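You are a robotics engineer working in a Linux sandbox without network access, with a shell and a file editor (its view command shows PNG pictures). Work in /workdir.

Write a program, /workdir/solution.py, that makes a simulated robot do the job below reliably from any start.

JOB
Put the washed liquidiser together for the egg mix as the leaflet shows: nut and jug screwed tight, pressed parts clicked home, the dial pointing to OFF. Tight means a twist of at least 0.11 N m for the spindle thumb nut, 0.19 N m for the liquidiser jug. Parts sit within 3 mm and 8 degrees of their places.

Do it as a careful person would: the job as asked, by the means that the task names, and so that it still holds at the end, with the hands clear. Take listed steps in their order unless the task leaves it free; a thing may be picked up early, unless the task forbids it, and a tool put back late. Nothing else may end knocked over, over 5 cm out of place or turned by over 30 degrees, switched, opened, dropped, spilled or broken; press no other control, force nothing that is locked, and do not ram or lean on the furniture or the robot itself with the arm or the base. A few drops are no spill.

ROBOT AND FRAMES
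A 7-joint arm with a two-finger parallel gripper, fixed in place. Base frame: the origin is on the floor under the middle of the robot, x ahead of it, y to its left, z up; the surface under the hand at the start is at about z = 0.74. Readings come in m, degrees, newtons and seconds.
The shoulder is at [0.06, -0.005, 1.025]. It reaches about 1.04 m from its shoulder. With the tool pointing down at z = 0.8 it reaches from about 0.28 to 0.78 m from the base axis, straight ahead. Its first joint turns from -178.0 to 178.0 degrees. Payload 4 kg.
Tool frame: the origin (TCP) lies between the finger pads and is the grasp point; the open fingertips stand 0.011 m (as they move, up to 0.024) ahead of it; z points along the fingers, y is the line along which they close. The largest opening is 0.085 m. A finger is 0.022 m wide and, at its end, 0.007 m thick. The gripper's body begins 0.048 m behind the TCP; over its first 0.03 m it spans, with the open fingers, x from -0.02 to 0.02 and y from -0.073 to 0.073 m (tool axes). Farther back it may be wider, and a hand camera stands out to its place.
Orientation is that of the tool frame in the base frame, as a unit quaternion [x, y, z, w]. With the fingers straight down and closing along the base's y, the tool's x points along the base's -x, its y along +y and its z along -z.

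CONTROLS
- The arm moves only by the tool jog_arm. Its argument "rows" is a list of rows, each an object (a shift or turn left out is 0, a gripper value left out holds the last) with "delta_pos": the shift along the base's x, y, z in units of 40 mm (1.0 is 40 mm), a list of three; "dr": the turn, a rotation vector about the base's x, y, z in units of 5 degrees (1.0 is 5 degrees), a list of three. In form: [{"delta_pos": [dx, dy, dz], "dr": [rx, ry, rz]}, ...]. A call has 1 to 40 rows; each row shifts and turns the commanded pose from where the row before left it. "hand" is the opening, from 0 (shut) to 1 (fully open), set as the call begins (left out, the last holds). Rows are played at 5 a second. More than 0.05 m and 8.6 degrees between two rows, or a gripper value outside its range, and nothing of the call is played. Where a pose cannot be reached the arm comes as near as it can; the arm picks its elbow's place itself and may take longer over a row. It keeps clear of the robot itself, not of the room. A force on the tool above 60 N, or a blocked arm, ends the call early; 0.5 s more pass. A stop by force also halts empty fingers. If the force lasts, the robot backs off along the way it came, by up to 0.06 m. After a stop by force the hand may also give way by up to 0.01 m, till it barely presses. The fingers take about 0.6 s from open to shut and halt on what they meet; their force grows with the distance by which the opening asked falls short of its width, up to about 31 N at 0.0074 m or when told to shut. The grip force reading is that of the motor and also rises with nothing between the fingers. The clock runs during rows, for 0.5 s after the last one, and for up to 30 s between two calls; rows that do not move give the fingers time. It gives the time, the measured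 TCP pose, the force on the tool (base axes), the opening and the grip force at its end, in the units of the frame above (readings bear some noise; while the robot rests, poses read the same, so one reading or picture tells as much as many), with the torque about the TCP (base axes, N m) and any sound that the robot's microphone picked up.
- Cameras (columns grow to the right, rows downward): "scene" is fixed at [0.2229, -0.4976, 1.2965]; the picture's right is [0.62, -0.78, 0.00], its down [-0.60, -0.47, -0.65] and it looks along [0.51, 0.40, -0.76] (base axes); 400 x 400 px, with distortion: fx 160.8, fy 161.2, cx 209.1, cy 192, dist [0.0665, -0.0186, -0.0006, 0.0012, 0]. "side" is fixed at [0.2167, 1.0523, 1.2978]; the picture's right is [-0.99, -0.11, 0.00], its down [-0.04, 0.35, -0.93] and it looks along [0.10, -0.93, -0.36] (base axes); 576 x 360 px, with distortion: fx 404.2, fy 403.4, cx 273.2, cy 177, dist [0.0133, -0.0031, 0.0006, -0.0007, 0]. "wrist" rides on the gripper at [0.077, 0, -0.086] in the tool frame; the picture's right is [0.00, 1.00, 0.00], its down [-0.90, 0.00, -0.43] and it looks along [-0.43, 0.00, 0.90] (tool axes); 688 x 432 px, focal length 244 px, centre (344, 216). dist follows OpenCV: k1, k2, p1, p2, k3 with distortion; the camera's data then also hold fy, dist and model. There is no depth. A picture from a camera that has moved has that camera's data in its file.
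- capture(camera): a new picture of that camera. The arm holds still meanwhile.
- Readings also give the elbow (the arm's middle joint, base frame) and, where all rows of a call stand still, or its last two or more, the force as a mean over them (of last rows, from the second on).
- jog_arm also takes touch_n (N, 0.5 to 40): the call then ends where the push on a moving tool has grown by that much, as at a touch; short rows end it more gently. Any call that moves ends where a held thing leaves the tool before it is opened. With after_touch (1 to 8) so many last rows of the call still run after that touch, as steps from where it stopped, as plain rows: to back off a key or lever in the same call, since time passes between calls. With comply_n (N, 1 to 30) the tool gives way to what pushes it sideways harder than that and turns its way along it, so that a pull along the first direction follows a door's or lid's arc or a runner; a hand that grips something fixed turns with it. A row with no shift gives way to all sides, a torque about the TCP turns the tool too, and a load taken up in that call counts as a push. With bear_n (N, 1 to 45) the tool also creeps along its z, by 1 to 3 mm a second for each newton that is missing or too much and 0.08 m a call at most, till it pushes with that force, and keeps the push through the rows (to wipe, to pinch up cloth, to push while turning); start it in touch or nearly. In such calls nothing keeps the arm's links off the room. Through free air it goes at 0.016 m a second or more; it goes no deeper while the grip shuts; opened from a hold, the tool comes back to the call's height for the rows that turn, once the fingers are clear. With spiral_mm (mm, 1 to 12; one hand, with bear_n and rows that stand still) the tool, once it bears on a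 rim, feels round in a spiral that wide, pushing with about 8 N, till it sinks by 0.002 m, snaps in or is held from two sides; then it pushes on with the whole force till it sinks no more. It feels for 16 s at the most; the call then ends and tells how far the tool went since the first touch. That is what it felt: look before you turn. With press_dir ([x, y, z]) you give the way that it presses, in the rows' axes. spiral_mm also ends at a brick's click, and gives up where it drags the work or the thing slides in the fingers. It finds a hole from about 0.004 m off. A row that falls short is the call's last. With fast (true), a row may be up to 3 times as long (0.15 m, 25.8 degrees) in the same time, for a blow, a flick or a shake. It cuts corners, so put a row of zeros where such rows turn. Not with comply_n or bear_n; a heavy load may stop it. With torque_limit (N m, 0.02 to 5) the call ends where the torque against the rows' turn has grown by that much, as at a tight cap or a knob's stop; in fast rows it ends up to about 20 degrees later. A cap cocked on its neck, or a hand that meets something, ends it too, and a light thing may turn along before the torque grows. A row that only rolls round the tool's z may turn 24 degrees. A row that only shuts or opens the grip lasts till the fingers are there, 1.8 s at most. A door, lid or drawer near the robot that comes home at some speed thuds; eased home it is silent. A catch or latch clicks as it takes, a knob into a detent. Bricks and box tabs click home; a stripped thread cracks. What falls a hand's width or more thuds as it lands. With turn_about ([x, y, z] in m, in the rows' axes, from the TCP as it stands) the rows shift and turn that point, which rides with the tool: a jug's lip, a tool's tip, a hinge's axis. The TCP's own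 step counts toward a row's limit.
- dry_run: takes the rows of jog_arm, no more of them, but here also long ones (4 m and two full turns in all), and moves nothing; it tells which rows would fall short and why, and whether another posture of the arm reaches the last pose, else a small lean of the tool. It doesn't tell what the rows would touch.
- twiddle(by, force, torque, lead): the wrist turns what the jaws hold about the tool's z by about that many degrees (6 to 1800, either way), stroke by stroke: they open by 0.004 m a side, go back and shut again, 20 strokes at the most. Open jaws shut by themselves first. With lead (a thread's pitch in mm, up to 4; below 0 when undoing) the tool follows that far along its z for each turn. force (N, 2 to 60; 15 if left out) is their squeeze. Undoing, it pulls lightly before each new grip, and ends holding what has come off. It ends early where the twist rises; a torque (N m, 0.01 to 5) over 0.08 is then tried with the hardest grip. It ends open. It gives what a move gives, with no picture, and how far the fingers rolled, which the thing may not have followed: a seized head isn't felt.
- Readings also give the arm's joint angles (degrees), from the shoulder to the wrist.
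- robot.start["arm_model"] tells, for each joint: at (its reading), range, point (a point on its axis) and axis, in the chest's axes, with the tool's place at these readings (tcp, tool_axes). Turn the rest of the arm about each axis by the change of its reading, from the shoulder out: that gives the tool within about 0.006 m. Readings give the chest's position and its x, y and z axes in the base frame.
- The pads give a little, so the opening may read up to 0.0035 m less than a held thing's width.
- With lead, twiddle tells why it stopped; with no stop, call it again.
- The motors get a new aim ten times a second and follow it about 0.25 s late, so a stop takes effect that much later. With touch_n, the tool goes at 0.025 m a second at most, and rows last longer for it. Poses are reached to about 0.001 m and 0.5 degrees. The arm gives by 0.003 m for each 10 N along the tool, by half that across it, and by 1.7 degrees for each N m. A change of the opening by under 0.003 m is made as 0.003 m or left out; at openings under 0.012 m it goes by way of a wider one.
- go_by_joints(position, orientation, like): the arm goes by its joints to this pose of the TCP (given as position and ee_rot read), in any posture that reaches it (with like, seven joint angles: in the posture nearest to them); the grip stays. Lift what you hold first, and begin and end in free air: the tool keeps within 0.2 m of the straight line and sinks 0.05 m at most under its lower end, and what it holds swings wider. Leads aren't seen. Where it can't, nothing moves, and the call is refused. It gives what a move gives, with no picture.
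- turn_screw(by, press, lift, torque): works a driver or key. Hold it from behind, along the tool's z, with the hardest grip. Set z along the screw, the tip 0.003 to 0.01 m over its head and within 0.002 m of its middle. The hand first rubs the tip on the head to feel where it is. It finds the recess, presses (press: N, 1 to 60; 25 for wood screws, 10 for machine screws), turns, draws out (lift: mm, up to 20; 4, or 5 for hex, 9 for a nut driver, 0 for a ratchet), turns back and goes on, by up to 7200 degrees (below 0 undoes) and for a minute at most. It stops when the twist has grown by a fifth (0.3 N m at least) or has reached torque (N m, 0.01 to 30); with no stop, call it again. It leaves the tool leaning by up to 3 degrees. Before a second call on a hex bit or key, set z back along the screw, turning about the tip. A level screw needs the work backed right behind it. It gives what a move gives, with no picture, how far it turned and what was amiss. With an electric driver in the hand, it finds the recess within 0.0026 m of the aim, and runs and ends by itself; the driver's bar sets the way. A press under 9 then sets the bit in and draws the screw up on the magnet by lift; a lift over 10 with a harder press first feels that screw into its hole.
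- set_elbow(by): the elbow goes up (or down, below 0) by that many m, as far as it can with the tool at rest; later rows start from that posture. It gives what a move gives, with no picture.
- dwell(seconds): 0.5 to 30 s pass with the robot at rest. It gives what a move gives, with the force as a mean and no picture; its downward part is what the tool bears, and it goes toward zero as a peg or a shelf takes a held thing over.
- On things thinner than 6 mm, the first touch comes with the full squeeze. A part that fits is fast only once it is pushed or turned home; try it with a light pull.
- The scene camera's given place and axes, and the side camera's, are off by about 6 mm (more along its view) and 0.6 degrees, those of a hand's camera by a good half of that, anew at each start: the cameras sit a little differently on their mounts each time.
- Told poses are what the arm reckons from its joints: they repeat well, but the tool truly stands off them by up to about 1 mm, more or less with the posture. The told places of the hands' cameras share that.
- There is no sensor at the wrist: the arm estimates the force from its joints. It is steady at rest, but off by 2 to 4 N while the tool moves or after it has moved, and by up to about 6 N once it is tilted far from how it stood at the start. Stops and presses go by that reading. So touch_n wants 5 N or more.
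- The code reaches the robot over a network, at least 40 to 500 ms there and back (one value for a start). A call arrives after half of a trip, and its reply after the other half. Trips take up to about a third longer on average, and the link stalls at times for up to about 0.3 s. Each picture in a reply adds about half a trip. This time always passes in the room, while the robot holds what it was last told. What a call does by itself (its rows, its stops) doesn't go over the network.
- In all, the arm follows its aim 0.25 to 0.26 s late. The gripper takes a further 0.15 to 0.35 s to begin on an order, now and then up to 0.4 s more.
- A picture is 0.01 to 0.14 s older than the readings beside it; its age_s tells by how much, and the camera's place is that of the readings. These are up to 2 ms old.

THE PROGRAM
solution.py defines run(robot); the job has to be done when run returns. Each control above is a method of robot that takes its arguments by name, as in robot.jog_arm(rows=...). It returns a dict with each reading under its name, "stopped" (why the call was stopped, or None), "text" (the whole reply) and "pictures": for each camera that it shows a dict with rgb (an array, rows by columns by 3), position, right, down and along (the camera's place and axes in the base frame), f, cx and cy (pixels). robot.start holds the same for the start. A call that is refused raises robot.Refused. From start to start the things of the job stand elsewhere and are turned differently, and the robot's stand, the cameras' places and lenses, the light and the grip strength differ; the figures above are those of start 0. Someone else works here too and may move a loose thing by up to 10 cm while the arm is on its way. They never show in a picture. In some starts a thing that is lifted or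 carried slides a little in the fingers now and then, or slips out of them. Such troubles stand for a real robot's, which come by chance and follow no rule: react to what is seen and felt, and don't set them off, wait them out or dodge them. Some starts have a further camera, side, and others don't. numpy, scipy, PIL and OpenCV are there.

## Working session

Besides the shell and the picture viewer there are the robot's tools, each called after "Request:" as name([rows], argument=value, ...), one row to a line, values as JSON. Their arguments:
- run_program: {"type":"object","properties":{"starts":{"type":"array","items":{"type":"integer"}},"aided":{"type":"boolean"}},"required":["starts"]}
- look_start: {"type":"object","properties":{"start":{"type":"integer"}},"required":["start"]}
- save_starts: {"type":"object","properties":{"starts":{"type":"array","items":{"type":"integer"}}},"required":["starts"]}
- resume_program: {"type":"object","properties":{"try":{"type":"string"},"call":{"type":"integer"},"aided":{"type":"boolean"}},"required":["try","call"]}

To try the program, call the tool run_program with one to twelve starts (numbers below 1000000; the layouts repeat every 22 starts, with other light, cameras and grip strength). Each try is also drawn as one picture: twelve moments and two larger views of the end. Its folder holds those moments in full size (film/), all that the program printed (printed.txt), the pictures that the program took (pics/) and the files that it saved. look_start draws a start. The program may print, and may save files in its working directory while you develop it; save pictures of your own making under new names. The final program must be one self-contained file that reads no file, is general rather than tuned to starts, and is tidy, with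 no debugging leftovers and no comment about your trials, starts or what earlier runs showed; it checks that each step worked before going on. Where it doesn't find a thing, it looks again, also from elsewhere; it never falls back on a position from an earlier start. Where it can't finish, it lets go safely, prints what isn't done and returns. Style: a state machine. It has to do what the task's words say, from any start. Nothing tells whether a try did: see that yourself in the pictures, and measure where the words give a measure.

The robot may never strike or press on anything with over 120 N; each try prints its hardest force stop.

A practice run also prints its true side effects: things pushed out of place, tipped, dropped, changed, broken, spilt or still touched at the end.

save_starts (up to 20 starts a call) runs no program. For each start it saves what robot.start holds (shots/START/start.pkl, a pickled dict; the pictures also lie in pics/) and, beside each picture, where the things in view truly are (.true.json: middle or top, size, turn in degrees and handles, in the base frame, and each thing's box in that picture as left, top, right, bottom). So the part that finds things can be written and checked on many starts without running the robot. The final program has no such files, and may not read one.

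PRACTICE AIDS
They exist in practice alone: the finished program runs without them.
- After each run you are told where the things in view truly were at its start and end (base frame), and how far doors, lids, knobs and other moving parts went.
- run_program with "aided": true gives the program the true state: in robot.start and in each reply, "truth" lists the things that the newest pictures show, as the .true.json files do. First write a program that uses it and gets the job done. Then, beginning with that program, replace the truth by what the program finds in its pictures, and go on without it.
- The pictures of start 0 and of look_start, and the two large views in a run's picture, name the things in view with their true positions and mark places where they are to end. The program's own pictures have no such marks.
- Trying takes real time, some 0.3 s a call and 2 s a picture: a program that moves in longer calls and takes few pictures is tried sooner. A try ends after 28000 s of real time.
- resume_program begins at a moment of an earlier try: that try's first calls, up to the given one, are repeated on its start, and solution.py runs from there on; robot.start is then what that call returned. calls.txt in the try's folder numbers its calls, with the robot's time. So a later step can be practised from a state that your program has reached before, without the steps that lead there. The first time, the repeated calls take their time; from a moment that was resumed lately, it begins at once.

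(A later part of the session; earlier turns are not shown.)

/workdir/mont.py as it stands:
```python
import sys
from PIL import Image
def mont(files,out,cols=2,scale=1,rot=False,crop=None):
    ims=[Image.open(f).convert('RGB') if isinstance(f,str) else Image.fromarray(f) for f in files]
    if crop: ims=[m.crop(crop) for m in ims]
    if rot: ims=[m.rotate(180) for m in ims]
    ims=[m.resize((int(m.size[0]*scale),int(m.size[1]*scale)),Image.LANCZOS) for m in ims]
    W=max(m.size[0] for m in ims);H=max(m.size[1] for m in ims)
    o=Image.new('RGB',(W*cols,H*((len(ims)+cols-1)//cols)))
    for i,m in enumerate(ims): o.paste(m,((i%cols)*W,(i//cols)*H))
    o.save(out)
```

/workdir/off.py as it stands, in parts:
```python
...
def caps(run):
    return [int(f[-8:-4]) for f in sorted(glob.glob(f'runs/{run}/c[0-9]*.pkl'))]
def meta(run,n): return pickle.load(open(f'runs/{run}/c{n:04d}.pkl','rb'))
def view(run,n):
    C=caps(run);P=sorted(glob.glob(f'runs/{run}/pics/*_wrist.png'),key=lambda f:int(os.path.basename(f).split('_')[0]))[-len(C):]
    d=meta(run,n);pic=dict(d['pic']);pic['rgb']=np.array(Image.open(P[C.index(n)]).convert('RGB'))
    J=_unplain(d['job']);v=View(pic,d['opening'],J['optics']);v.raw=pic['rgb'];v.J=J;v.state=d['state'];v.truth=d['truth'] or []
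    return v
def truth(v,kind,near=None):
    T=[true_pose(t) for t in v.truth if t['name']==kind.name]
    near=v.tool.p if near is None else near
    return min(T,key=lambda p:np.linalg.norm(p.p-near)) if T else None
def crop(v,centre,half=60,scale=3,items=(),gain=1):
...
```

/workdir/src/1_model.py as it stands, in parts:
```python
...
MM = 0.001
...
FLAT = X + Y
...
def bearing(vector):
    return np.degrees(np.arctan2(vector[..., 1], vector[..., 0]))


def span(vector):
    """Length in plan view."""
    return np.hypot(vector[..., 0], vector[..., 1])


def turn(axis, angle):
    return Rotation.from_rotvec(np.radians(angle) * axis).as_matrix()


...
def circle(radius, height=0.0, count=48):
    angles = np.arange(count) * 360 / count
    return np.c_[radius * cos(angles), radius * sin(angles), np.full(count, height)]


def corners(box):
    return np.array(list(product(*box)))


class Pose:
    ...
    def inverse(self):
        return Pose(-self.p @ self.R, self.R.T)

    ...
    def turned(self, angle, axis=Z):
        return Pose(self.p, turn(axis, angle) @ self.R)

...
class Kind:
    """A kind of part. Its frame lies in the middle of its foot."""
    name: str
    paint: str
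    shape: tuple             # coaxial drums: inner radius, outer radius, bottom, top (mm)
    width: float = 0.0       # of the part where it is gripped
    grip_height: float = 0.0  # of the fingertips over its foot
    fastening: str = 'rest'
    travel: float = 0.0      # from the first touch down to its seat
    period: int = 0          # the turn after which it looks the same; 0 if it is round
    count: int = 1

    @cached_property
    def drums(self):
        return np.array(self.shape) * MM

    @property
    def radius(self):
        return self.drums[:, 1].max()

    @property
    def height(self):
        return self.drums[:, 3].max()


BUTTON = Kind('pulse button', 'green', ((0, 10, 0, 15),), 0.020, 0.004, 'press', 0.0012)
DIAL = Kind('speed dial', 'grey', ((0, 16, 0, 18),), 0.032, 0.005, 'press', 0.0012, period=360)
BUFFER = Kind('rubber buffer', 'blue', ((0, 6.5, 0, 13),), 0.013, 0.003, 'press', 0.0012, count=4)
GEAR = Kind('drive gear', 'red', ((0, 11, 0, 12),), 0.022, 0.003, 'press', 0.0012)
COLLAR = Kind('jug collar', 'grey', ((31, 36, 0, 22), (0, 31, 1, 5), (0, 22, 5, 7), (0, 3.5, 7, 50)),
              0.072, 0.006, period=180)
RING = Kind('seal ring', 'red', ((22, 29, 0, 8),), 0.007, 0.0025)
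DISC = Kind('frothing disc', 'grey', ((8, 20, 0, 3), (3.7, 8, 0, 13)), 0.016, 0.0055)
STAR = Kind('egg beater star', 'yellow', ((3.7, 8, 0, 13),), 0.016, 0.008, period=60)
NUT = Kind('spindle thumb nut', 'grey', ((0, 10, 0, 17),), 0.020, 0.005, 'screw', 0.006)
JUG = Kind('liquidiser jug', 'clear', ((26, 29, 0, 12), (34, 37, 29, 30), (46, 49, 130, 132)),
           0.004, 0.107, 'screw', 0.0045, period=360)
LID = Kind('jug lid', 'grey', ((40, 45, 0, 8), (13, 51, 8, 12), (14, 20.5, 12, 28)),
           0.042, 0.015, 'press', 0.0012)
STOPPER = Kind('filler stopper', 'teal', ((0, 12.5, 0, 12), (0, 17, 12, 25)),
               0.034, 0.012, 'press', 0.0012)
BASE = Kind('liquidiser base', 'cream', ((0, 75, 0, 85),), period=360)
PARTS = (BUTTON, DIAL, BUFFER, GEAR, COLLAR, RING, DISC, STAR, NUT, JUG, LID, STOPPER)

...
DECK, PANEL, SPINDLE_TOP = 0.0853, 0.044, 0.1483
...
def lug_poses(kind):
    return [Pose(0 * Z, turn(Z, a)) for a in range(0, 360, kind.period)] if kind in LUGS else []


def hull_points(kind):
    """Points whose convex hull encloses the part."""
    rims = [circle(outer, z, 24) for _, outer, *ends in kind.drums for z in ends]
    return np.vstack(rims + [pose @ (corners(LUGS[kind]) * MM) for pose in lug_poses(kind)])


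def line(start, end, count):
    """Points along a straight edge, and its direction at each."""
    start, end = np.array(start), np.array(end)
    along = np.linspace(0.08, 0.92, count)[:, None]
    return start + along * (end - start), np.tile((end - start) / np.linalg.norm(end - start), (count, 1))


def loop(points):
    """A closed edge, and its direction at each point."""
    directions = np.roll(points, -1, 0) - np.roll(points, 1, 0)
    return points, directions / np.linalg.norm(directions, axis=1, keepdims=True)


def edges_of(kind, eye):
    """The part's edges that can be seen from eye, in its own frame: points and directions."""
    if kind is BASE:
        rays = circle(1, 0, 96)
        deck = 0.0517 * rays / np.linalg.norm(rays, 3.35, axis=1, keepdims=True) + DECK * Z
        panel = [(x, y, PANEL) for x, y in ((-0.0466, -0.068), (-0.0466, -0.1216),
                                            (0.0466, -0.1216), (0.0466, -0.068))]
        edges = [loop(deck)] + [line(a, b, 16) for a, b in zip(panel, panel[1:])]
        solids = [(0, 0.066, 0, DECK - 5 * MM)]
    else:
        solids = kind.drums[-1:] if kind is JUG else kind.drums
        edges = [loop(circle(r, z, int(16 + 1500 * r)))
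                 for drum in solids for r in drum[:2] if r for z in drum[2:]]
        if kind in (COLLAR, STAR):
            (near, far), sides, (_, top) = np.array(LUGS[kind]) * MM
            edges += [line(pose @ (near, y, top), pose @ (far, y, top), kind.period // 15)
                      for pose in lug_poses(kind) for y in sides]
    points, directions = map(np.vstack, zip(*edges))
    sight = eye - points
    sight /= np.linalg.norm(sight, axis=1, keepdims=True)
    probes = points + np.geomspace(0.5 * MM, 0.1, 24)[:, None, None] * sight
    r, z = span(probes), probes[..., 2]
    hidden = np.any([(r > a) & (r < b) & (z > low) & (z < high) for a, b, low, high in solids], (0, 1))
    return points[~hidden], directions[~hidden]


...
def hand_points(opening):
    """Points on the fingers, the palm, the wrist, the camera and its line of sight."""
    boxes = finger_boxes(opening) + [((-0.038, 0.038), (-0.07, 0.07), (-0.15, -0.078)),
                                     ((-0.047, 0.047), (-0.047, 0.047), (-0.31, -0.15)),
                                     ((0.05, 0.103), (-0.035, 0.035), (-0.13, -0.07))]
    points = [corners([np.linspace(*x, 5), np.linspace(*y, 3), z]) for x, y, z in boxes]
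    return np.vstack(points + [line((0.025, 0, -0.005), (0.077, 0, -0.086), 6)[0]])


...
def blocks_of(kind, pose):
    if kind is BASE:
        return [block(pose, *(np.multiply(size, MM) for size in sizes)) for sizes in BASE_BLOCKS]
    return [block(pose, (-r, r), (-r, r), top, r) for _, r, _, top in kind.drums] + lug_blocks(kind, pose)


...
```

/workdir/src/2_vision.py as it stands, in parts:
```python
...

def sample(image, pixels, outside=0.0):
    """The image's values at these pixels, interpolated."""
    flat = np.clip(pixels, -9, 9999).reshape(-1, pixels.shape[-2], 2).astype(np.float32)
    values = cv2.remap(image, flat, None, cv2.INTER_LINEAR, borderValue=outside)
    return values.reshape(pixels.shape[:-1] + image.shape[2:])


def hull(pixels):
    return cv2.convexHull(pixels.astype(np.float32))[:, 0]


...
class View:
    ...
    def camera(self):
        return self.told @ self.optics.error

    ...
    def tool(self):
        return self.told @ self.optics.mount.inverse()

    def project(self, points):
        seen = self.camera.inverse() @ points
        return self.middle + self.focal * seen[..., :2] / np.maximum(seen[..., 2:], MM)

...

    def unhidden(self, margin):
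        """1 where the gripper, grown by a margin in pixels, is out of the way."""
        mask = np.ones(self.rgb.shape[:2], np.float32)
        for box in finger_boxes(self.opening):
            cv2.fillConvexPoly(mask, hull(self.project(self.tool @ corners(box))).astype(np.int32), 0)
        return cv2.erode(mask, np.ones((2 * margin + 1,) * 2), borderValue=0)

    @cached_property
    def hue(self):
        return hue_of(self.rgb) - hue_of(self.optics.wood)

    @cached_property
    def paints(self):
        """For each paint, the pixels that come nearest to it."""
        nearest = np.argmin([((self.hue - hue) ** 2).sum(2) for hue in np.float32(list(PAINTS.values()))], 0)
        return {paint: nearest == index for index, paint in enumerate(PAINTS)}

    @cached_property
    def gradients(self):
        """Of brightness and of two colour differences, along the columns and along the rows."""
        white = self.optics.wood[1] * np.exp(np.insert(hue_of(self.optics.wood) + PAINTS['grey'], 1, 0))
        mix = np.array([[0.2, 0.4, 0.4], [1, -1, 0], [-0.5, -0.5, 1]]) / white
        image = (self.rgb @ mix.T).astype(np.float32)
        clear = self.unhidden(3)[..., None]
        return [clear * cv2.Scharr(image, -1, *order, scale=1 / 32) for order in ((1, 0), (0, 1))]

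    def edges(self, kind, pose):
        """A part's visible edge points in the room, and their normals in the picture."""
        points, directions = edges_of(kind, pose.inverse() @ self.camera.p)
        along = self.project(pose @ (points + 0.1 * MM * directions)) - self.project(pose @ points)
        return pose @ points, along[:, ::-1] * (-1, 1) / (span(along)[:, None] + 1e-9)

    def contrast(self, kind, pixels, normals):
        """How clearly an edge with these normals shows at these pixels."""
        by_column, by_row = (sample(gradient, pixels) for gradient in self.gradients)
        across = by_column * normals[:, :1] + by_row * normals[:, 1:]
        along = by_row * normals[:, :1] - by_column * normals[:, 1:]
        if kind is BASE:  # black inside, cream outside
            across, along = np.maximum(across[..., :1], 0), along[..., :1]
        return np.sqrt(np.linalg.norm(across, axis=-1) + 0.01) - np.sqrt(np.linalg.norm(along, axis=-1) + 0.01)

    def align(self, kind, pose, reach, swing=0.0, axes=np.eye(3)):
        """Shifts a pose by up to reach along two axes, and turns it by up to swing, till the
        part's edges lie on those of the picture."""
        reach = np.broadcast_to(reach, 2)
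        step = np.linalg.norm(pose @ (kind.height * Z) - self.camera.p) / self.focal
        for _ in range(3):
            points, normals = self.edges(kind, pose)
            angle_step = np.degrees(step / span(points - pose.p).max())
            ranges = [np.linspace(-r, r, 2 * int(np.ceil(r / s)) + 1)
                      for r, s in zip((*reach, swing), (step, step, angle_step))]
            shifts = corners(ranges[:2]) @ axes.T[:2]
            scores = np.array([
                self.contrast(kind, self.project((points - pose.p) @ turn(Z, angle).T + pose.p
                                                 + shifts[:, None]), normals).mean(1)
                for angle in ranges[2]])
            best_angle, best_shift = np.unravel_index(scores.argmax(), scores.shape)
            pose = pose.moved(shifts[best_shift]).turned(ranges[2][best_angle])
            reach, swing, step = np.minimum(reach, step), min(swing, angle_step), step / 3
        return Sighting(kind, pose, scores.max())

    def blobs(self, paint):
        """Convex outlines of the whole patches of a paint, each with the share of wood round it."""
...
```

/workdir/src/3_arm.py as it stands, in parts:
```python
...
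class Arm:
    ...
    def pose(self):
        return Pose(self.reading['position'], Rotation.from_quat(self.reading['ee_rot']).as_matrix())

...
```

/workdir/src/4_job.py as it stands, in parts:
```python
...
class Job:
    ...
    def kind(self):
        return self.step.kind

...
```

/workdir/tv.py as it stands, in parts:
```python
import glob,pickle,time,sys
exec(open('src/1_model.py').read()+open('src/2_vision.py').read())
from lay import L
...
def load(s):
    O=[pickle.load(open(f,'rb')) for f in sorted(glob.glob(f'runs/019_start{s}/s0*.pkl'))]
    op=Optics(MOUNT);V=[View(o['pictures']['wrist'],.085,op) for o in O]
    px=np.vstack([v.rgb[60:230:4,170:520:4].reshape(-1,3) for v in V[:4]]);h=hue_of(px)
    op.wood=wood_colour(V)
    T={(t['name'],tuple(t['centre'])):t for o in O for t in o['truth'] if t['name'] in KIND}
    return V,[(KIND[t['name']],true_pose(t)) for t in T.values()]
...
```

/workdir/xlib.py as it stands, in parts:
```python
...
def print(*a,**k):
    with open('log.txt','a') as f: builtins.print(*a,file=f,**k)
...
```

View /workdir/v/a.png

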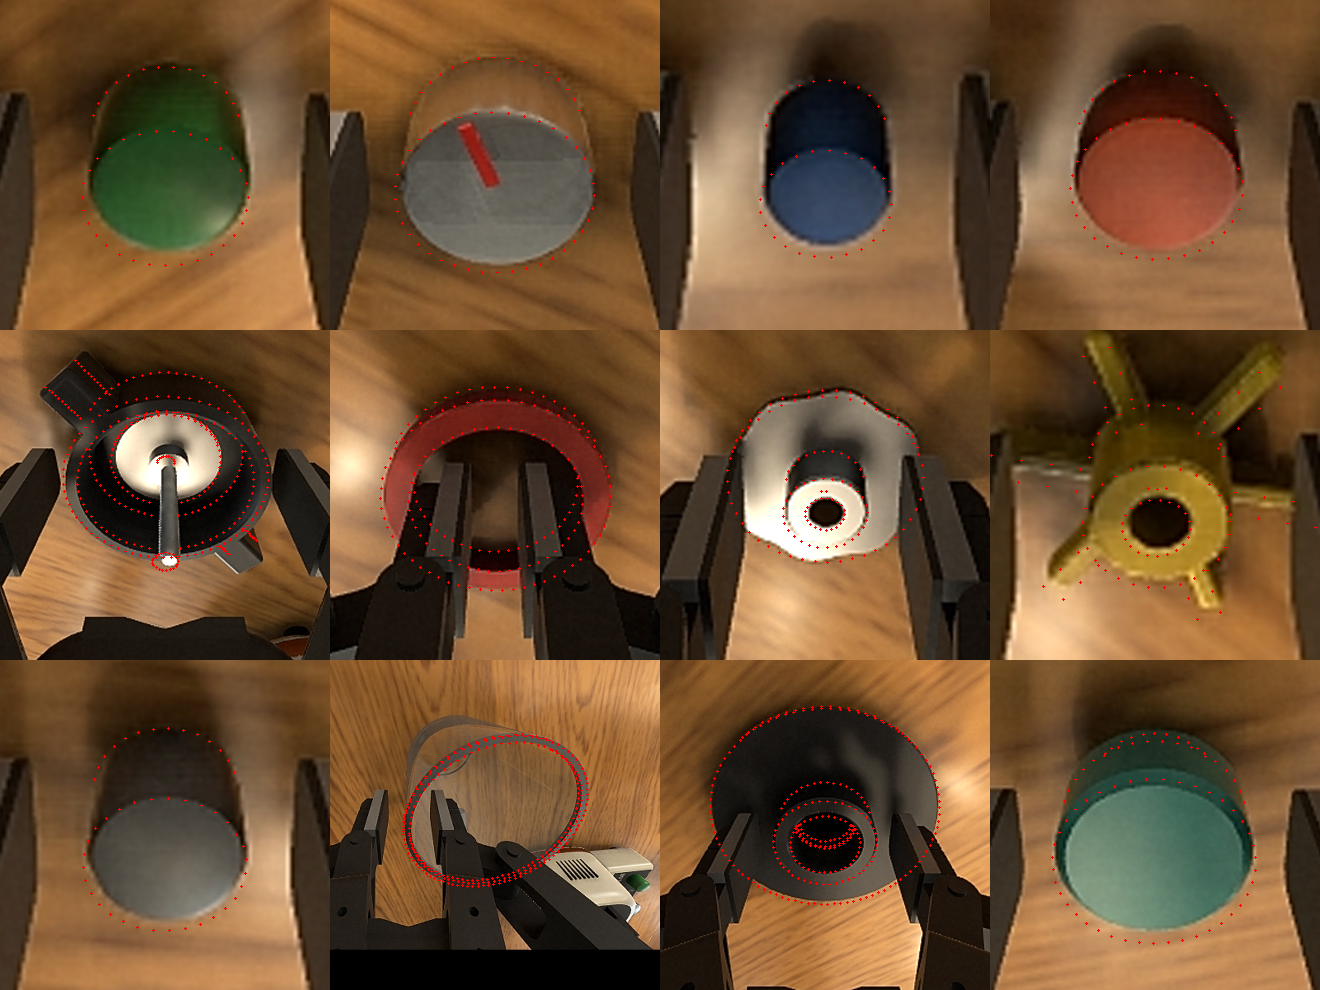

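```bash
cd /workdir && python - <<'EOF'
import re
s=open('src/2_vision.py').read()
a=s.index('        white = self.optics.wood[1]');b=s.index('    def edges(self')
s=s[:a]+'''        mix = np.float32([[0.3, 0.4, 0.3], [0.7, -0.7, 0], [-0.35, -0.35, 0.7]])
        weight = self.unhidden(3)[..., None] / (cv2.GaussianBlur(self.rgb, (0, 0), 5) + 12)
        return [(weight * cv2.Scharr(self.rgb, -1, *order, scale=1 / 32)) @ mix.T for order in ((1, 0), (0, 1))]

'''+s[b:]
open('src/2_vision.py','w').write(s)
EOF
cat > hough.py <<'EOF'
from off import *
TOP={BUTTON:(9.5,15),DIAL:(15.5,18),BUFFER:(6,13),GEAR:(10.5,12),COLLAR:(36,22),RING:(29,8),DISC:(7.5,13),STAR:(8,13),NUT:(9.5,17),JUG:(49,132),LID:(20.5,28),STOPPER:(15,25)}
def sc(v,r,z,P,half=False):
    pts,d=loop(circle(r,z,64));
    if half:
        m=(pts@((v.camera.p-P[0])*FLAT))>0;pts,d=pts[m],d[m]
    al=v.project(P[0]+pts+1e-4*d)-v.project(P[0]+pts);nr=al[:,::-1]*(-1,1)/span(al)[:,None]
    return v.contrast(None,v.project(pts+P[:,None]),nr).mean(1)
res={}
for r in sys.argv[1:]:
  for n in caps(r):
    d=meta(r,n)
    if d['state'] not in('take',): continue
    v=view(r,n);k=v.J['step'].kind;p=v.J['part'];t=truth(v,k)
    if t is None or span(t.p-p.p)>.004 or len(res.get(k,[]))>5: continue
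    S=corners([np.arange(-3,3,.15)]*2+[[0]])*MM
    best=max(((sc(v,rr*MM,TOP[k][1]*MM,p.p+S),rr) for rr in TOP[k][0]+np.arange(-1.5,1.5,.1)),key=lambda a:a[0].max())
    q=p.p+S[best[0].argmax()]
    R=np.arange(2,k.radius*1000+3,.2);H=np.arange(-1,k.height*1000+2,.25) if k is not JUG else np.arange(120,136,.25)
    M=np.array([[[sc(v,a*MM,b*MM,q[None],h)[0] for a in R] for b in H] for h in (False,True)]) if len(res.get(k,[]))<3 else res[k][-1][2]
    res.setdefault(k,[]).append((best[1],((q-p.p)@turn(Z,bearing(v.tool.R[:,1])+90)*1000)[:2],M,R,H))
for k,a in res.items():
    print(k.name,'top r',[round(x[0],1) for x in a],'shift',[x[1].round(1).tolist() for x in a])
    for h in (0,1):
        M=np.mean([x[2][h] for x in a],0);pk=np.argwhere((M==ndimage.maximum_filter(M,9))&(M>.4*M.max()));pk=sorted(pk,key=lambda i:-M[tuple(i)])[:8]
        print('    ','half' if h else 'full',' '.join(f'({a[0][3][j]:.1f},{a[0][4][i]:.1f}:{M[i,j]:.2f})' for i,j in pk))
EOF
python hough.py 020_start14 020_start1 020_start4 020_start10 2>&1 | sed 's/np.float64//g'
```

```text
pulse button top r [(9.2), (9.4), (9.4), (9.5)] shift [[1.5, -0.7], [0.6, 0.7], [0.3, -0.3], [0.7, 0.7]]
     full (9.4,15.0:0.19) (9.0,0.5:0.08)
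     half (9.0,14.2:0.19) (8.6,-0.5:0.16) (9.6,8.8:0.16) (6.6,2.8:0.10)
speed dial top r [(15.0), (15.5), (15.4), (15.5), (15.1), (15.3)] shift [[0.8, -0.5], [0.8, -0.0], [0.4, 0.0], [0.5, -0.1], [-0.1, -0.4], [0.7, -0.0]]
     full (15.4,18.0:0.33)
     half (15.4,17.8:0.25) (16.0,1.5:0.14)
rubber buffer top r [(5.7), (5.8), (5.7), (5.7), (5.7), (5.7)] shift [[0.9, -0.1], [1.1, -0.2], [1.3, -0.5], [0.9, -0.2], [0.8, -0.2], [0.7, -0.3]]
     full (5.8,13.0:0.24) (6.2,1.2:0.15) (9.4,7.8:0.10)
     half (6.0,0.8:0.29) (5.4,12.2:0.17) (6.2,7.5:0.13)
drive gear top r [(10.2)] shift [[1.1, -0.1]]
     full (10.2,12.0:0.24) (10.6,1.8:0.13)
     half (10.2,12.0:0.31) (10.6,1.8:0.24) (10.8,6.5:0.18)
jug collar top r [(36.6)] shift [[-1.6, -1.2]]
     full (2.0,48.5:0.47) (22.0,3.0:0.44) (32.6,22.0:0.33) (36.6,22.0:0.21) (35.6,19.5:0.20) (2.8,10.2:0.19)
     half (2.0,48.5:0.48) (22.0,3.2:0.47) (7.6,2.0:0.31) (2.8,10.2:0.31) (7.6,8.8:0.29) (36.6,22.0:0.24) (32.6,22.0:0.24) (30.2,16.5:0.20)
seal ring top r [(28.7)] shift [[0.2, -0.3]]
     full (21.6,8.5:0.20) (28.6,8.0:0.16) (28.6,1.0:0.12) (18.2,1.0:0.11) (19.2,3.2:0.11) (27.0,3.0:0.10) (30.2,-0.8:0.08)
     half (21.6,8.5:0.33) (28.8,8.2:0.25) (28.6,1.2:0.18) (29.0,3.5:0.18) (26.4,1.5:0.14)
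frothing disc top r [(7.2)] shift [[0.6, -0.2]]
     full (3.2,13.2:0.57) (7.2,13.0:0.29) (5.8,10.0:0.24)
     half (3.2,13.2:0.58) (7.2,13.0:0.47) (7.6,2.2:0.24)
egg beater star top r [(7.2)] shift [[1.1, -0.6]]
     full (3.2,13.2:0.45) (7.2,13.0:0.22) (5.6,10.2:0.19)
     half (3.2,13.2:0.45) (7.0,12.5:0.32)
spindle thumb nut top r [(9.3)] shift [[0.8, -0.6]]
     full (9.4,17.0:0.22)
     half (9.2,16.8:0.24) (9.0,-0.2:0.15) (9.6,6.2:0.14) (9.8,12.0:0.14) (9.6,9.8:0.14)
liquidiser jug top r [(48.5)] shift [[1.1, -0.0]]
     full (45.2,132.2:0.21) (48.6,132.0:0.17) (48.6,129.8:0.15) (44.6,130.0:0.15) (47.8,127.2:0.13)
     half (45.2,132.0:0.28) (48.8,130.5:0.24) (47.2,126.0:0.17) (46.8,135.5:0.16)
jug lid top r [(20.8)] shift [[1.4, -0.0]]
     full (15.0,29.0:0.39) (19.2,24.0:0.23) (50.0,12.0:0.22) (13.4,26.2:0.21) (20.8,28.0:0.19) (20.0,26.2:0.17)
     half (15.0,29.2:0.37) (13.4,26.0:0.35) (20.8,27.8:0.33) (19.8,25.8:0.32) (50.0,12.0:0.26) (19.6,28.8:0.23) (5.6,13.2:0.17) (7.0,15.5:0.17)
filler stopper top r [(14.9)] shift [[0.9, -0.1]]
     full (15.0,25.0:0.28) (16.8,22.8:0.26) (16.8,8.8:0.12)
     half (15.0,25.0:0.32) (16.8,22.8:0.27) (16.6,8.2:0.24)
```

```bash
cd /workdir && sed -i 's/^TOP=.*/TOP={BUTTON:(9.5,14.2),DIAL:(15.5,17.4),BUFFER:(6,12),GEAR:(10.5,11),COLLAR:(32.5,22),RING:(22,7.5),DISC:(7.5,12.3),STAR:(7.5,12.3),NUT:(9.5,16.2),JUG:(45.5,131.3),LID:(15,28),STOPPER:(15,24)}/' hough.py && python hough.py 020_start14 020_start1 020_start4 020_start10 2>&1 | sed 's/np.float64//g'; python - <<'EOF'
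import json,glob
seen={}
for f in glob.glob('/workdir/shots/*/pics/*.true.json')+glob.glob('/workdir/shots/*/*.true.json'):
    T=json.load(open(f));T=T if isinstance(T,list) else T.get('things',T)
    for t in T: seen.setdefault(t['name'],t)
for k,t in seen.items():
    print(k,t.get('size'),t.get('foot_top_z'),t['centre'][2])
EOF
```

```text
pulse button top r [(9.3), (9.5), (9.5), (9.6)] shift [[0.9, -0.6], [-0.2, 0.6], [-0.3, -0.3], [0.1, 0.8]]
     full (9.4,14.2:0.19) (9.0,-0.5:0.08)
     half (9.0,13.2:0.18) (9.8,8.0:0.16) (8.8,-1.0:0.16) (6.8,1.8:0.10)
speed dial top r [(15.1), (15.6), (15.5), (15.5), (15.2), (15.3)] shift [[0.2, -0.5], [0.3, 0.1], [0.0, 0.0], [0.1, -0.1], [-0.6, -0.4], [0.2, 0.1]]
     full (15.4,17.5:0.33)
     half (15.6,17.8:0.26) (16.2,1.2:0.14)
rubber buffer top r [(5.8), (5.8), (5.8), (5.7), (5.8), (5.8)] shift [[0.2, -0.1], [0.3, -0.3], [0.5, -0.6], [0.3, -0.2], [0.1, -0.3], [-0.0, -0.3]]
     full (5.8,12.0:0.24) (6.2,0.0:0.15) (9.4,6.5:0.10)
     half (6.2,-0.2:0.29) (5.6,11.5:0.17) (6.4,6.2:0.13)
drive gear top r [(10.2)] shift [[0.4, 0.0]]
     full (10.2,11.0:0.24) (10.6,0.8:0.13)
     half (10.2,11.0:0.31) (10.6,0.8:0.23) (11.0,5.8:0.18)
jug collar top r [(32.6)] shift [[-1.7, -1.1]]
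     full (2.0,48.5:0.48) (22.0,2.8:0.44) (32.6,22.0:0.33) (36.6,22.0:0.21) (35.6,19.2:0.20)
     half (2.0,48.5:0.49) (22.0,3.0:0.47) (7.8,2.0:0.31) (2.8,10.2:0.30) (7.6,8.5:0.29) (32.6,21.8:0.24) (36.6,21.8:0.24) (30.2,16.2:0.20)
seal ring top r [(21.8)] shift [[-0.5, -0.2]]
     full (21.8,7.5:0.20) (29.0,7.0:0.16) (28.8,0.2:0.12) (18.4,0.0:0.11) (19.4,2.2:0.11) (27.2,2.0:0.10)
     half (21.8,7.5:0.32) (29.0,7.2:0.25) (18.8,1.0:0.18) (28.8,0.5:0.18) (26.8,1.0:0.14)
frothing disc top r [(7.2)] shift [[0.2, -0.2]]
     full (3.4,12.8:0.57) (7.2,12.2:0.29) (5.8,9.5:0.24)
     half (3.4,12.8:0.58) (7.2,12.2:0.47) (7.8,2.0:0.24)
egg beater star top r [(7.2)] shift [[0.5, -0.5]]
     full (3.2,12.5:0.47) (7.2,12.2:0.22)
     half (3.2,12.5:0.47) (7.0,11.8:0.32)
spindle thumb nut top r [(9.4)] shift [[0.2, -0.5]]
     full (9.4,16.2:0.23)
     half (9.0,15.5:0.25) (9.2,-1.0:0.15) (9.8,9.0:0.14) (10.0,11.2:0.14) (9.6,5.0:0.14) (9.6,2.0:0.13) (10.0,13.0:0.13)
liquidiser jug top r [(45.7)] shift [[0.5, -0.6]]
     full (45.8,131.2:0.21) (49.0,131.2:0.17) (45.0,129.2:0.15) (48.2,126.2:0.13)
     half (45.8,131.2:0.28) (49.4,129.5:0.24) (47.4,134.8:0.16)
jug lid top r [(14.9)] shift [[0.7, -0.4]]
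     full (15.0,28.0:0.42) (19.2,23.2:0.23) (50.4,11.0:0.21) (20.6,26.2:0.19)
     half (14.8,27.8:0.39) (20.6,26.0:0.34) (50.4,10.8:0.25) (6.2,13.2:0.17) (8.0,16.2:0.17)
filler stopper top r [(15.1)] shift [[0.2, -0.1]]
     full (15.0,24.0:0.27) (17.0,21.8:0.26) (17.0,7.8:0.12)
     half (15.0,23.8:0.32) (16.8,21.5:0.27) (16.8,7.2:0.24)
liquidiser base [0.132, 0.194, 0.116] [0.74, 0.856] 0.798
jug collar [0.108, 0.072, 0.05] [0.74, 0.79] 0.765
seal ring [0.058, 0.058, 0.008] [0.74, 0.748] 0.744
frothing disc [0.04, 0.04, 0.013] [0.74, 0.753] 0.746
egg beater star [0.04, 0.036, 0.013] [0.74, 0.753] 0.746
drive gear [0.022, 0.022, 0.012] [0.74, 0.752] 0.746
rubber buffer [0.013, 0.013, 0.013] [0.74, 0.753] 0.746
spindle thumb nut [0.02, 0.02, 0.017] [0.74, 0.757] 0.748
liquidiser jug [0.134, 0.098, 0.132] [0.74, 0.872] 0.806
jug lid [0.102, 0.102, 0.028] [0.74, 0.768] 0.754
filler stopper [0.034, 0.034, 0.025] [0.74, 0.765] 0.752
speed dial [0.032, 0.032, 0.018] [0.74, 0.758] 0.749
pulse button [0.02, 0.02, 0.015] [0.74, 0.755] 0.747
```

```bash
cd /workdir && grep "touch_n': 7" runs/020_start1/log.txt | sed -n 2,10p | cut -c1-200; grep -c "touch_n': 7.*stopped" runs/020_start*/log.txt; python - <<'EOF'
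from off import *
r='020_start1'
for n in (67,78,89,100,111,122,133,144,150):
    v=view(r,n);b=truth(v,BASE);p=truth(v,DIAL)
    print(n,b.p,round(b.yaw),b.inverse()@p.p)
print([(t['name'],t['centre']) for t in view(r,67).truth])
print(b.inverse()@v.tool.p, (b.inverse()@v.tool).yaw)
EOF
ls runs/020_start1/film; cat runs/020_start1/printed.txt
```

```text
     . 72 jog {'touch_n': 7} t 166.2 [0.62, -0.0442, 0.7725] F [0.0, -1.8, 0.2] w 0.0471 0.1 j [-6, 51, -2, 81, 2, 48, 82] stopped in row 8: touch
     . 83 jog {'touch_n': 7} t 196.1 [0.6202, -0.0441, 0.7725] F [-1.3, -0.7, 0.1] w 0.0471 0.1 j [-5, 51, -1, 81, 1, 48, 83] stopped in row 8: touch
     . 94 jog {'touch_n': 7} t 226.6 [0.6199, -0.0431, 0.7724] F [-1.1, 1.4, -0.2] w 0.0471 0.0 j [-5, 51, -2, 81, 2, 48, 81] stopped in row 8: touch
     . 105 jog {'touch_n': 7} t 256.9 [0.6201, -0.0437, 0.7725] F [-0.1, 0.2, -1.0] w 0.0471 0.1 j [-5, 51, -1, 81, 1, 48, 82] stopped in row 8: touch
     . 116 jog {'touch_n': 7} t 288.2 [0.6198, -0.0432, 0.7724] F [-0.3, 0.6, 0.1] w 0.0471 0.1 j [-5, 51, -1, 81, 2, 48, 82] stopped in row 8: touch
     . 127 jog {'touch_n': 7} t 319.8 [0.6197, -0.0431, 0.7722] F [-0.6, 0.7, -0.8] w 0.0471 0.1 j [-5, 51, -2, 81, 2, 48, 82] stopped in row 8: touch
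     . 138 jog {'touch_n': 7} t 350.8 [0.6195, -0.0436, 0.7724] F [-0.9, -1.4, 0.2] w 0.0471 0.0 j [-5, 51, -1, 81, 2, 48, 80] stopped in row 8: touch
     . 149 jog {'touch_n': 7} t 382.4 [0.6202, -0.0444, 0.7724] F [-1.4, -0.8, 5.2] w 0.0471 0.0 j [-5, 51, -1, 81, 2, 48, 82]
     . 176 jog {'touch_n': 7} t 429.5 [0.567, 0.1185, 0.7672] F [2.1, -1.7, 1.7] w 0.0281 0.1 j [12, 48, -1, 90, 1, 42, 0]
runs/020_start1/log.txt:7
runs/020_start10/log.txt:0
runs/020_start14/log.txt:0
runs/020_start4/log.txt:0
67 [ 0.601 -0.147  0.74 ] -86 [-0.102  0.026  0.   ]
78 [ 0.601 -0.147  0.74 ] -86 [-0.102  0.026  0.   ]
89 [ 0.601 -0.147  0.74 ] -86 [-0.102  0.026  0.   ]
100 [ 0.601 -0.147  0.74 ] -86 [-0.102  0.026  0.   ]
111 [ 0.601 -0.147  0.74 ] -86 [-0.102  0.026  0.   ]
122 [ 0.601 -0.147  0.74 ] -86 [-0.102  0.026  0.   ]
133 [ 0.601 -0.147  0.74 ] -86 [-0.102  0.026  0.   ]
144 [ 0.601 -0.147  0.74 ] -86 [-0.102  0.026  0.   ]
150 [ 0.601 -0.147  0.74 ] -86 [-0.102  0.026  0.   ]
[('liquidiser base', [0.57, -0.149, 0.798]), ('jug collar', [0.667, 0.203, 0.765]), ('seal ring', [0.296, 0.122, 0.744]), ('frothing disc', [0.627, 0.027, 0.746]), ('egg beater star', [0.559, 0.238, 0.746]), ('drive gear', [0.736, -0.057, 0.746]), ('rubber buffer', [0.411, 0.08, 0.746]), ('rubber buffer', [0.568, 0.119, 0.746]), ('rubber buffer', [0.445, -0.052, 0.746]), ('spindle thumb nut', [0.542, -0.002, 0.748]), ('liquidiser jug', [0.663, -0.337, 0.806]), ('jug lid', [0.415, -0.402, 0.754]), ('filler stopper', [0.765, -0.217, 0.752]), ('speed dial', [0.62, -0.043, 0.749]), ('pulse button', [0.505, -0.185, 0.792]), ('leaflet', [0.897, 0.165, 0.873])]
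[-0.1    0.025  0.033] 165.2097446114843
00_0s.png
01_59s.png
02_86s.png
03_127s.png
04_186s.png
05_237s.png
06_339s.png
07_425s.png
08_585s.png
09_806s.png
10_896s.png
11_995s.png
Stopped: the rubber buffer could not be fitted. Not fitted: rubber buffer, rubber buffer, drive gear, jug collar, seal ring, frothing disc, egg beater star, spindle thumb nut, liquidiser jug, jug lid, filler stopper.
```

```bash
cd /workdir && cat > solution.py <<'EOF'
def run(robot):
    print(robot.start['position'], robot.start['force'], robot.start['ft_torque'])
    for i in range(3):
        r=robot.jog_arm(rows=[{'delta_pos':[0,0,-.05]},{},{},{},{}]);print(r['position'],r['force'],r['ft_torque'])
    for c in ('scene','side'):
        try: robot.capture(camera=c)
        except Exception as e: print(e)
EOF
```

```text
(no output)
```

Request:
resume_program(try="020_start1", call=149, aided=true)

```text
start 1: the program ran to its end; ended at 388 s after 5 calls; force stops 0; side effects: jb base is still touched; picture: runs/021_start1/film.png
truly, at the start (base frame, m): liquidiser base middle [0.57, -0.149, 0.798], turned -86.0 degrees; jug collar middle [0.667, 0.203, 0.765], turned 43.0 degrees; seal ring middle [0.296, 0.122, 0.744], turned -3.0 degrees; frothing disc middle [0.627, 0.027, 0.746], turned 140.0 degrees; egg beater star middle [0.559, 0.238, 0.746], turned -134.0 degrees; drive gear middle [0.736, -0.057, 0.746], turned -156.0 degrees; rubber buffer middle [0.411, 0.08, 0.746], turned 119.0 degrees; rubber buffer middle [0.469, 0.112, 0.746], turned 83.0 degrees; rubber buffer middle [0.568, 0.119, 0.746], turned 86.0 degrees; rubber buffer middle [0.445, -0.052, 0.746], turned -114.0 degrees; spindle thumb nut middle [0.542, -0.002, 0.748],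 turned -108.0 degrees; liquidiser jug middle [0.663, -0.337, 0.806], turned -178.0 degrees; jug lid middle [0.415, -0.402, 0.754], turned 17.0 degrees; filler stopper middle [0.765, -0.217, 0.752], turned 37.0 degrees; speed dial middle [0.62, -0.043, 0.749], turned 1.0 degrees; pulse button middle [0.527, 0.093, 0.747], turned -171.0 degrees
truly, at the end (base frame, m): liquidiser base middle [0.57, -0.149, 0.798], turned -86.0 degrees; jug collar middle [0.667, 0.203, 0.765], turned 43.0 degrees; seal ring middle [0.296, 0.122, 0.744], turned -3.0 degrees; frothing disc middle [0.711, 0.051, 0.746], turned 143.0 degrees; egg beater star middle [0.559, 0.238, 0.746], turned -134.0 degrees; drive gear middle [0.736, -0.057, 0.746], turned -156.0 degrees; rubber buffer middle [0.445, -0.052, 0.746], turned -114.0 degrees; spindle thumb nut middle [0.542, -0.002, 0.748], turned -108.0 degrees; liquidiser jug middle [0.663, -0.337, 0.806], turned -178.0 degrees; jug lid middle [0.415, -0.402, 0.754], turned 17.0 degrees; speed dial middle [0.62, -0.043, 0.749], turned 1.0 degrees; leaflet middle [0.897, 0.165, 0.873], turned -91.0 degrees
[0.6204, -0.0443, 0.7725] [-1.4, -0.8, 5.2] [-0.11, -0.1, -0.16]
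[0.6208, -0.0448, 0.7722] [-2.9, -0.1, 8.1] [-0.35, -0.23, -0.15]
[0.6208, -0.0454, 0.7719] [-3.5, -0.3, 11.1] [-0.48, -0.22, -0.18]
[0.6209, -0.0456, 0.7718] [-3.6, -0.6, 12.9] [-0.54, -0.21, -0.16]
```

```bash
cd /workdir && ls runs/021_start1/pics | tail -6; python - <<'EOF'
import json,glob,numpy as np
from PIL import Image
from mont import mont
ims=[]
for c in ('scene','side'):
    fs=sorted(glob.glob(f'runs/021_start1/pics/*_{c}.png'))
    if not fs: continue
    f=fs[-1];d=json.load(open(f[:-3]+'json'));q=np.array([.62,-.045,.85])-d['position'];z=q@d['along'];u=d['cx']+d['f']*q@d['right']/z;w=d['cy']+d['f']*q@d['down']/z;h=d['f']*.15/z
    print(d['position'])
    ims.append(np.array(Image.open(f).convert('RGB').crop((u-h,w-h,u+h,w+h)).resize((450,450),Image.BICUBIC)))
mont(ims,'v/a.png')
EOF
```

```text
188_scene.json
188_scene.png
189_side.json
189_side.png
[0.0533, 0.6463, 1.458]
[-0.3296, 1.0994, 2.0467]
```

View /workdir/v/a.png

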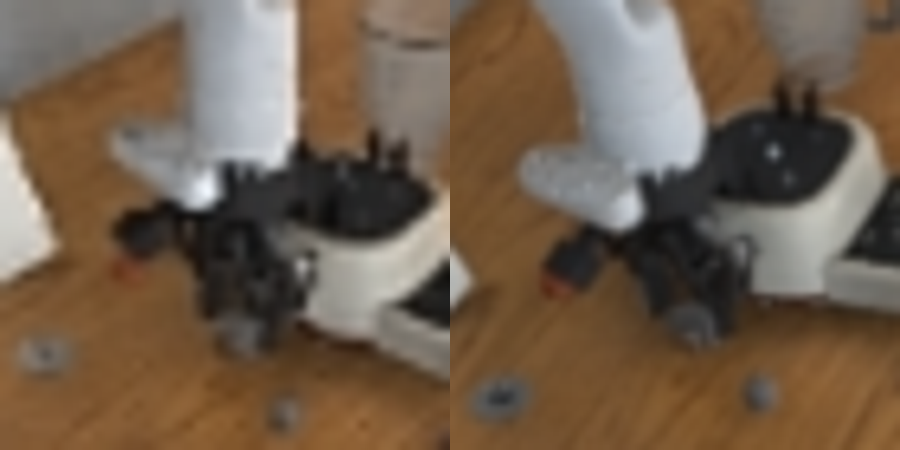

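```bash
cd /workdir && python - <<'EOF'
s=open('src/1_model.py').read()
a=s.index("    shape: tuple ");b=s.index("    width: float")
s=s[:a]+"    profile: tuple           # corners of its section: radius, height, radius, ... (mm)\n"+s[b:]
a=s.index("    @cached_property\n    def drums");b=s.index("PARTS = (")
s=s[:a]+'''    @cached_property
    def rims(self):
        """The radius and height of each circular edge."""
        return np.array([rim for rim in np.reshape(self.profile, (-1, 2)) if rim[0]]) * MM

    @cached_property
    def section(self):
        """1 inside the part, by height and radius in tenths of a millimetre."""
        outline = np.reshape(self.profile, (-1, 2)) * 10
        inside = np.zeros(outline.max(0)[::-1].astype(int) + 2, np.float32)
        return cv2.erode(cv2.fillPoly(inside, [outline.astype(np.int32)], 1), np.ones((5, 5)))

    @property
    def radius(self):
        return self.rims[:, 0].max()

    @property
    def height(self):
        return self.rims[:, 1].max()


BUTTON = Kind('pulse button', 'green', (0, 0, 9.3, 0, 9.5, 14.1, 0, 14.1),
              0.020, 0.004, 'press')
DIAL = Kind('speed dial', 'grey', (0, 0, 16, 0.6, 15.5, 17.4, 0, 17.4),
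            0.032, 0.005, 'press', period=360)
BUFFER = Kind('rubber buffer', 'blue', (0, 0, 6.2, 0, 5.8, 11.8, 0, 11.8),
              0.013, 0.003, 'press', count=4)
GEAR = Kind('drive gear', 'red', (0, 0, 10.6, 0.4, 10.2, 10.8, 0, 10.8),
            0.022, 0.003, 'press')
COLLAR = Kind('jug collar', 'grey', (0, 0, 36, 0, 36.5, 21.8, 32.6, 22, 30, 16.3, 30, 2, 22, 3,
                                     7.6, 3, 7.6, 8.6, 2.8, 10.2, 2, 48.5, 0, 48.5),
              0.072, 0.006, period=180)
RING = Kind('seal ring', 'red', (21.8, 0.3, 28.8, 0.3, 29, 7.4, 21.8, 7.6),
            0.007, 0.0025)
DISC = Kind('frothing disc', 'grey', (3.4, 0, 19.5, 1.5, 7.7, 2, 7.2, 12.1, 3.4, 12.6),
            0.015, 0.0055)
STAR = Kind('egg beater star', 'yellow', (3.3, 0, 7.5, 0, 7.2, 12, 3.3, 12.4),
            0.016, 0.008, period=60)
NUT = Kind('spindle thumb nut', 'grey', (0, 0, 9.3, 0, 9.4, 16.1, 0, 16.1),
           0.020, 0.005, 'screw', 0.006)
JUG = Kind('liquidiser jug', 'clear', (45.8, 131.2, 47.5, 128, 49.2, 130.6),
           0.004, 0.107, 'screw', 0.0045, period=360)
LID = Kind('jug lid', 'grey', (13.4, 0, 44, 0, 50.4, 10.6, 20.6, 11, 20.6, 25.8, 15, 27.6, 13.4, 25),
           0.042, 0.015, 'press')
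STOPPER = Kind('filler stopper', 'teal', (0, 0, 12.5, 0, 16.9, 7.5, 17, 21.6, 15, 23.9, 0, 23.9),
               0.034, 0.012, 'press')
BASE = Kind('liquidiser base', 'cream', (0, 0, 66, 0, 66, 80, 0, 80), period=360)
'''+s[b:]
s=s.replace("    travel: float = 0.0      # from","    travel: float = 0.001    # from")
s=s.replace("rims = [circle(outer, z, 24) for _, outer, *ends in kind.drums for z in ends]","rims = [circle(*rim, 24) for rim in kind.rims]")
s=s.replace("        solids = [(0, 0.066, 0, DECK - 5 * MM)]\n","")
a=s.index("        solids = kind.drums[-1:]");b=s.index("        if kind in (COLLAR, STAR)")
s=s[:a]+"        edges = [loop(circle(r, z, int(16 + 1500 * r))) for r, z in kind.rims]\n"+s[b:]
a=s.index("    r, z = span(probes)");b=s.index("    return points[~hidden]")
s=s[:a]+"    hidden = sample(kind.section, np.stack([span(probes), probes[..., 2]], -1) * 10 / MM).any(0)\n"+s[b:]
s=s.replace("np.geomspace(0.5 * MM, 0.1, 24)","np.geomspace(0.5 * MM, 0.1, 40)")
s=s.replace("for _, r, _, top in kind.drums]","for r, top in kind.rims + MM]")
s=s.replace('''def corners(box):''','''def sample(image, pixels):
    """The image's values at these pixels, interpolated; zero outside it."""
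    flat = np.clip(pixels, -9, 9999).reshape(-1, pixels.shape[-2], 2).astype(np.float32)
    return cv2.remap(image, flat, None, cv2.INTER_LINEAR).reshape(pixels.shape[:-1] + image.shape[2:])


def corners(box):''')
s=s.replace('''[((-0.038, 0.038), (-0.07, 0.07), (-0.15, -0.078)),
                                     ((-0.047, 0.047), (-0.047, 0.047), (-0.31, -0.15)),
''','''[((-0.038, 0.038), (-0.07, 0.07), (-0.15, -0.078)),
                                     ((-0.058, 0.047), (-0.04, 0.04), (-0.31, -0.08)),
                                     ((0.04, 0.08), (-0.05, 0.05), (-0.19, -0.14)),
''')
open('src/1_model.py','w').write(s)
s=open('src/2_vision.py').read()
a=s.index("def sample(");b=s.index("def hull(")
s=s[:a]+s[b:]
open('src/2_vision.py','w').write(s)
EOF
cat > lug.py <<'EOF'
from off import *
def sc(v,pose,k,near,far,side,top):
    E=[line(p@(near,y,top),p@(far,y,top),10) for p in lug_poses(k) for y in (-side,side)]
    pts,d=map(np.vstack,zip(*E));pts=pose@pts;d=d@pose.R.T
    al=v.project(pts+1e-4*d)-v.project(pts);nr=al[:,::-1]*(-1,1)/span(al)[:,None]
    return v.contrast(None,v.project(pts)[None],nr).mean()
for k,ns,(a,b) in ((COLLAR,(341,347,353),(.038,.052)),(STAR,(416,422,428,435),(.009,.019))):
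  for n in ns:
    v=view('020_start14',n);p=v.align(k,truth(v,k),.004).pose
    r=sorted(((sc(v,p.turned(y),k,a,b,s*MM,t*MM),s,t,y) for s in np.arange(.5,9,.25) for t in np.arange(0,22,.5) for y in (-1,0,1)),reverse=True)[:3]
    print(k.name,n,np.round(r,2).tolist())
v=view('020_start14',347);w=view('020_start14',353);u=view('020_start14',341)
mont([crop(x,truth(x,COLLAR).p,h,200/h,[(COLLAR,x.align(COLLAR,truth(x,COLLAR),.004).pose,(255,0,0))],2) for x,h in ((u,60),(v,130),(w,130))],'v/a.png',3)
EOF
python lug.py
```

```text
jug collar 341 [[0.22, 5.5, 11.5, 0.0], [0.22, 5.5, 11.0, 0.0], [0.22, 5.5, 12.0, 0.0]]
jug collar 347 [[0.27, 5.5, 21.5, 0.0], [0.27, 5.75, 21.5, 0.0], [0.24, 5.25, 21.5, 0.0]]
jug collar 353 [[0.32, 5.75, 21.5, 0.0], [0.3, 5.5, 21.5, 0.0], [0.29, 6.0, 21.5, 0.0]]
egg beater star 416 [[0.25, 1.5, 0.0, 0.0], [0.25, 1.5, 0.5, 0.0], [0.25, 1.5, 1.0, 0.0]]
egg beater star 422 [[0.16, 1.25, 5.0, 0.0], [0.16, 1.25, 4.5, 0.0], [0.16, 1.5, 4.5, 0.0]]
egg beater star 428 [[0.12, 1.75, 2.0, 1.0], [0.12, 1.75, 1.5, 1.0], [0.12, 1.75, 2.5, 1.0]]
egg beater star 435 [[0.29, 1.0, 6.0, 0.0], [0.29, 1.25, 6.0, 0.0], [0.29, 1.0, 5.5, 0.0]]
```

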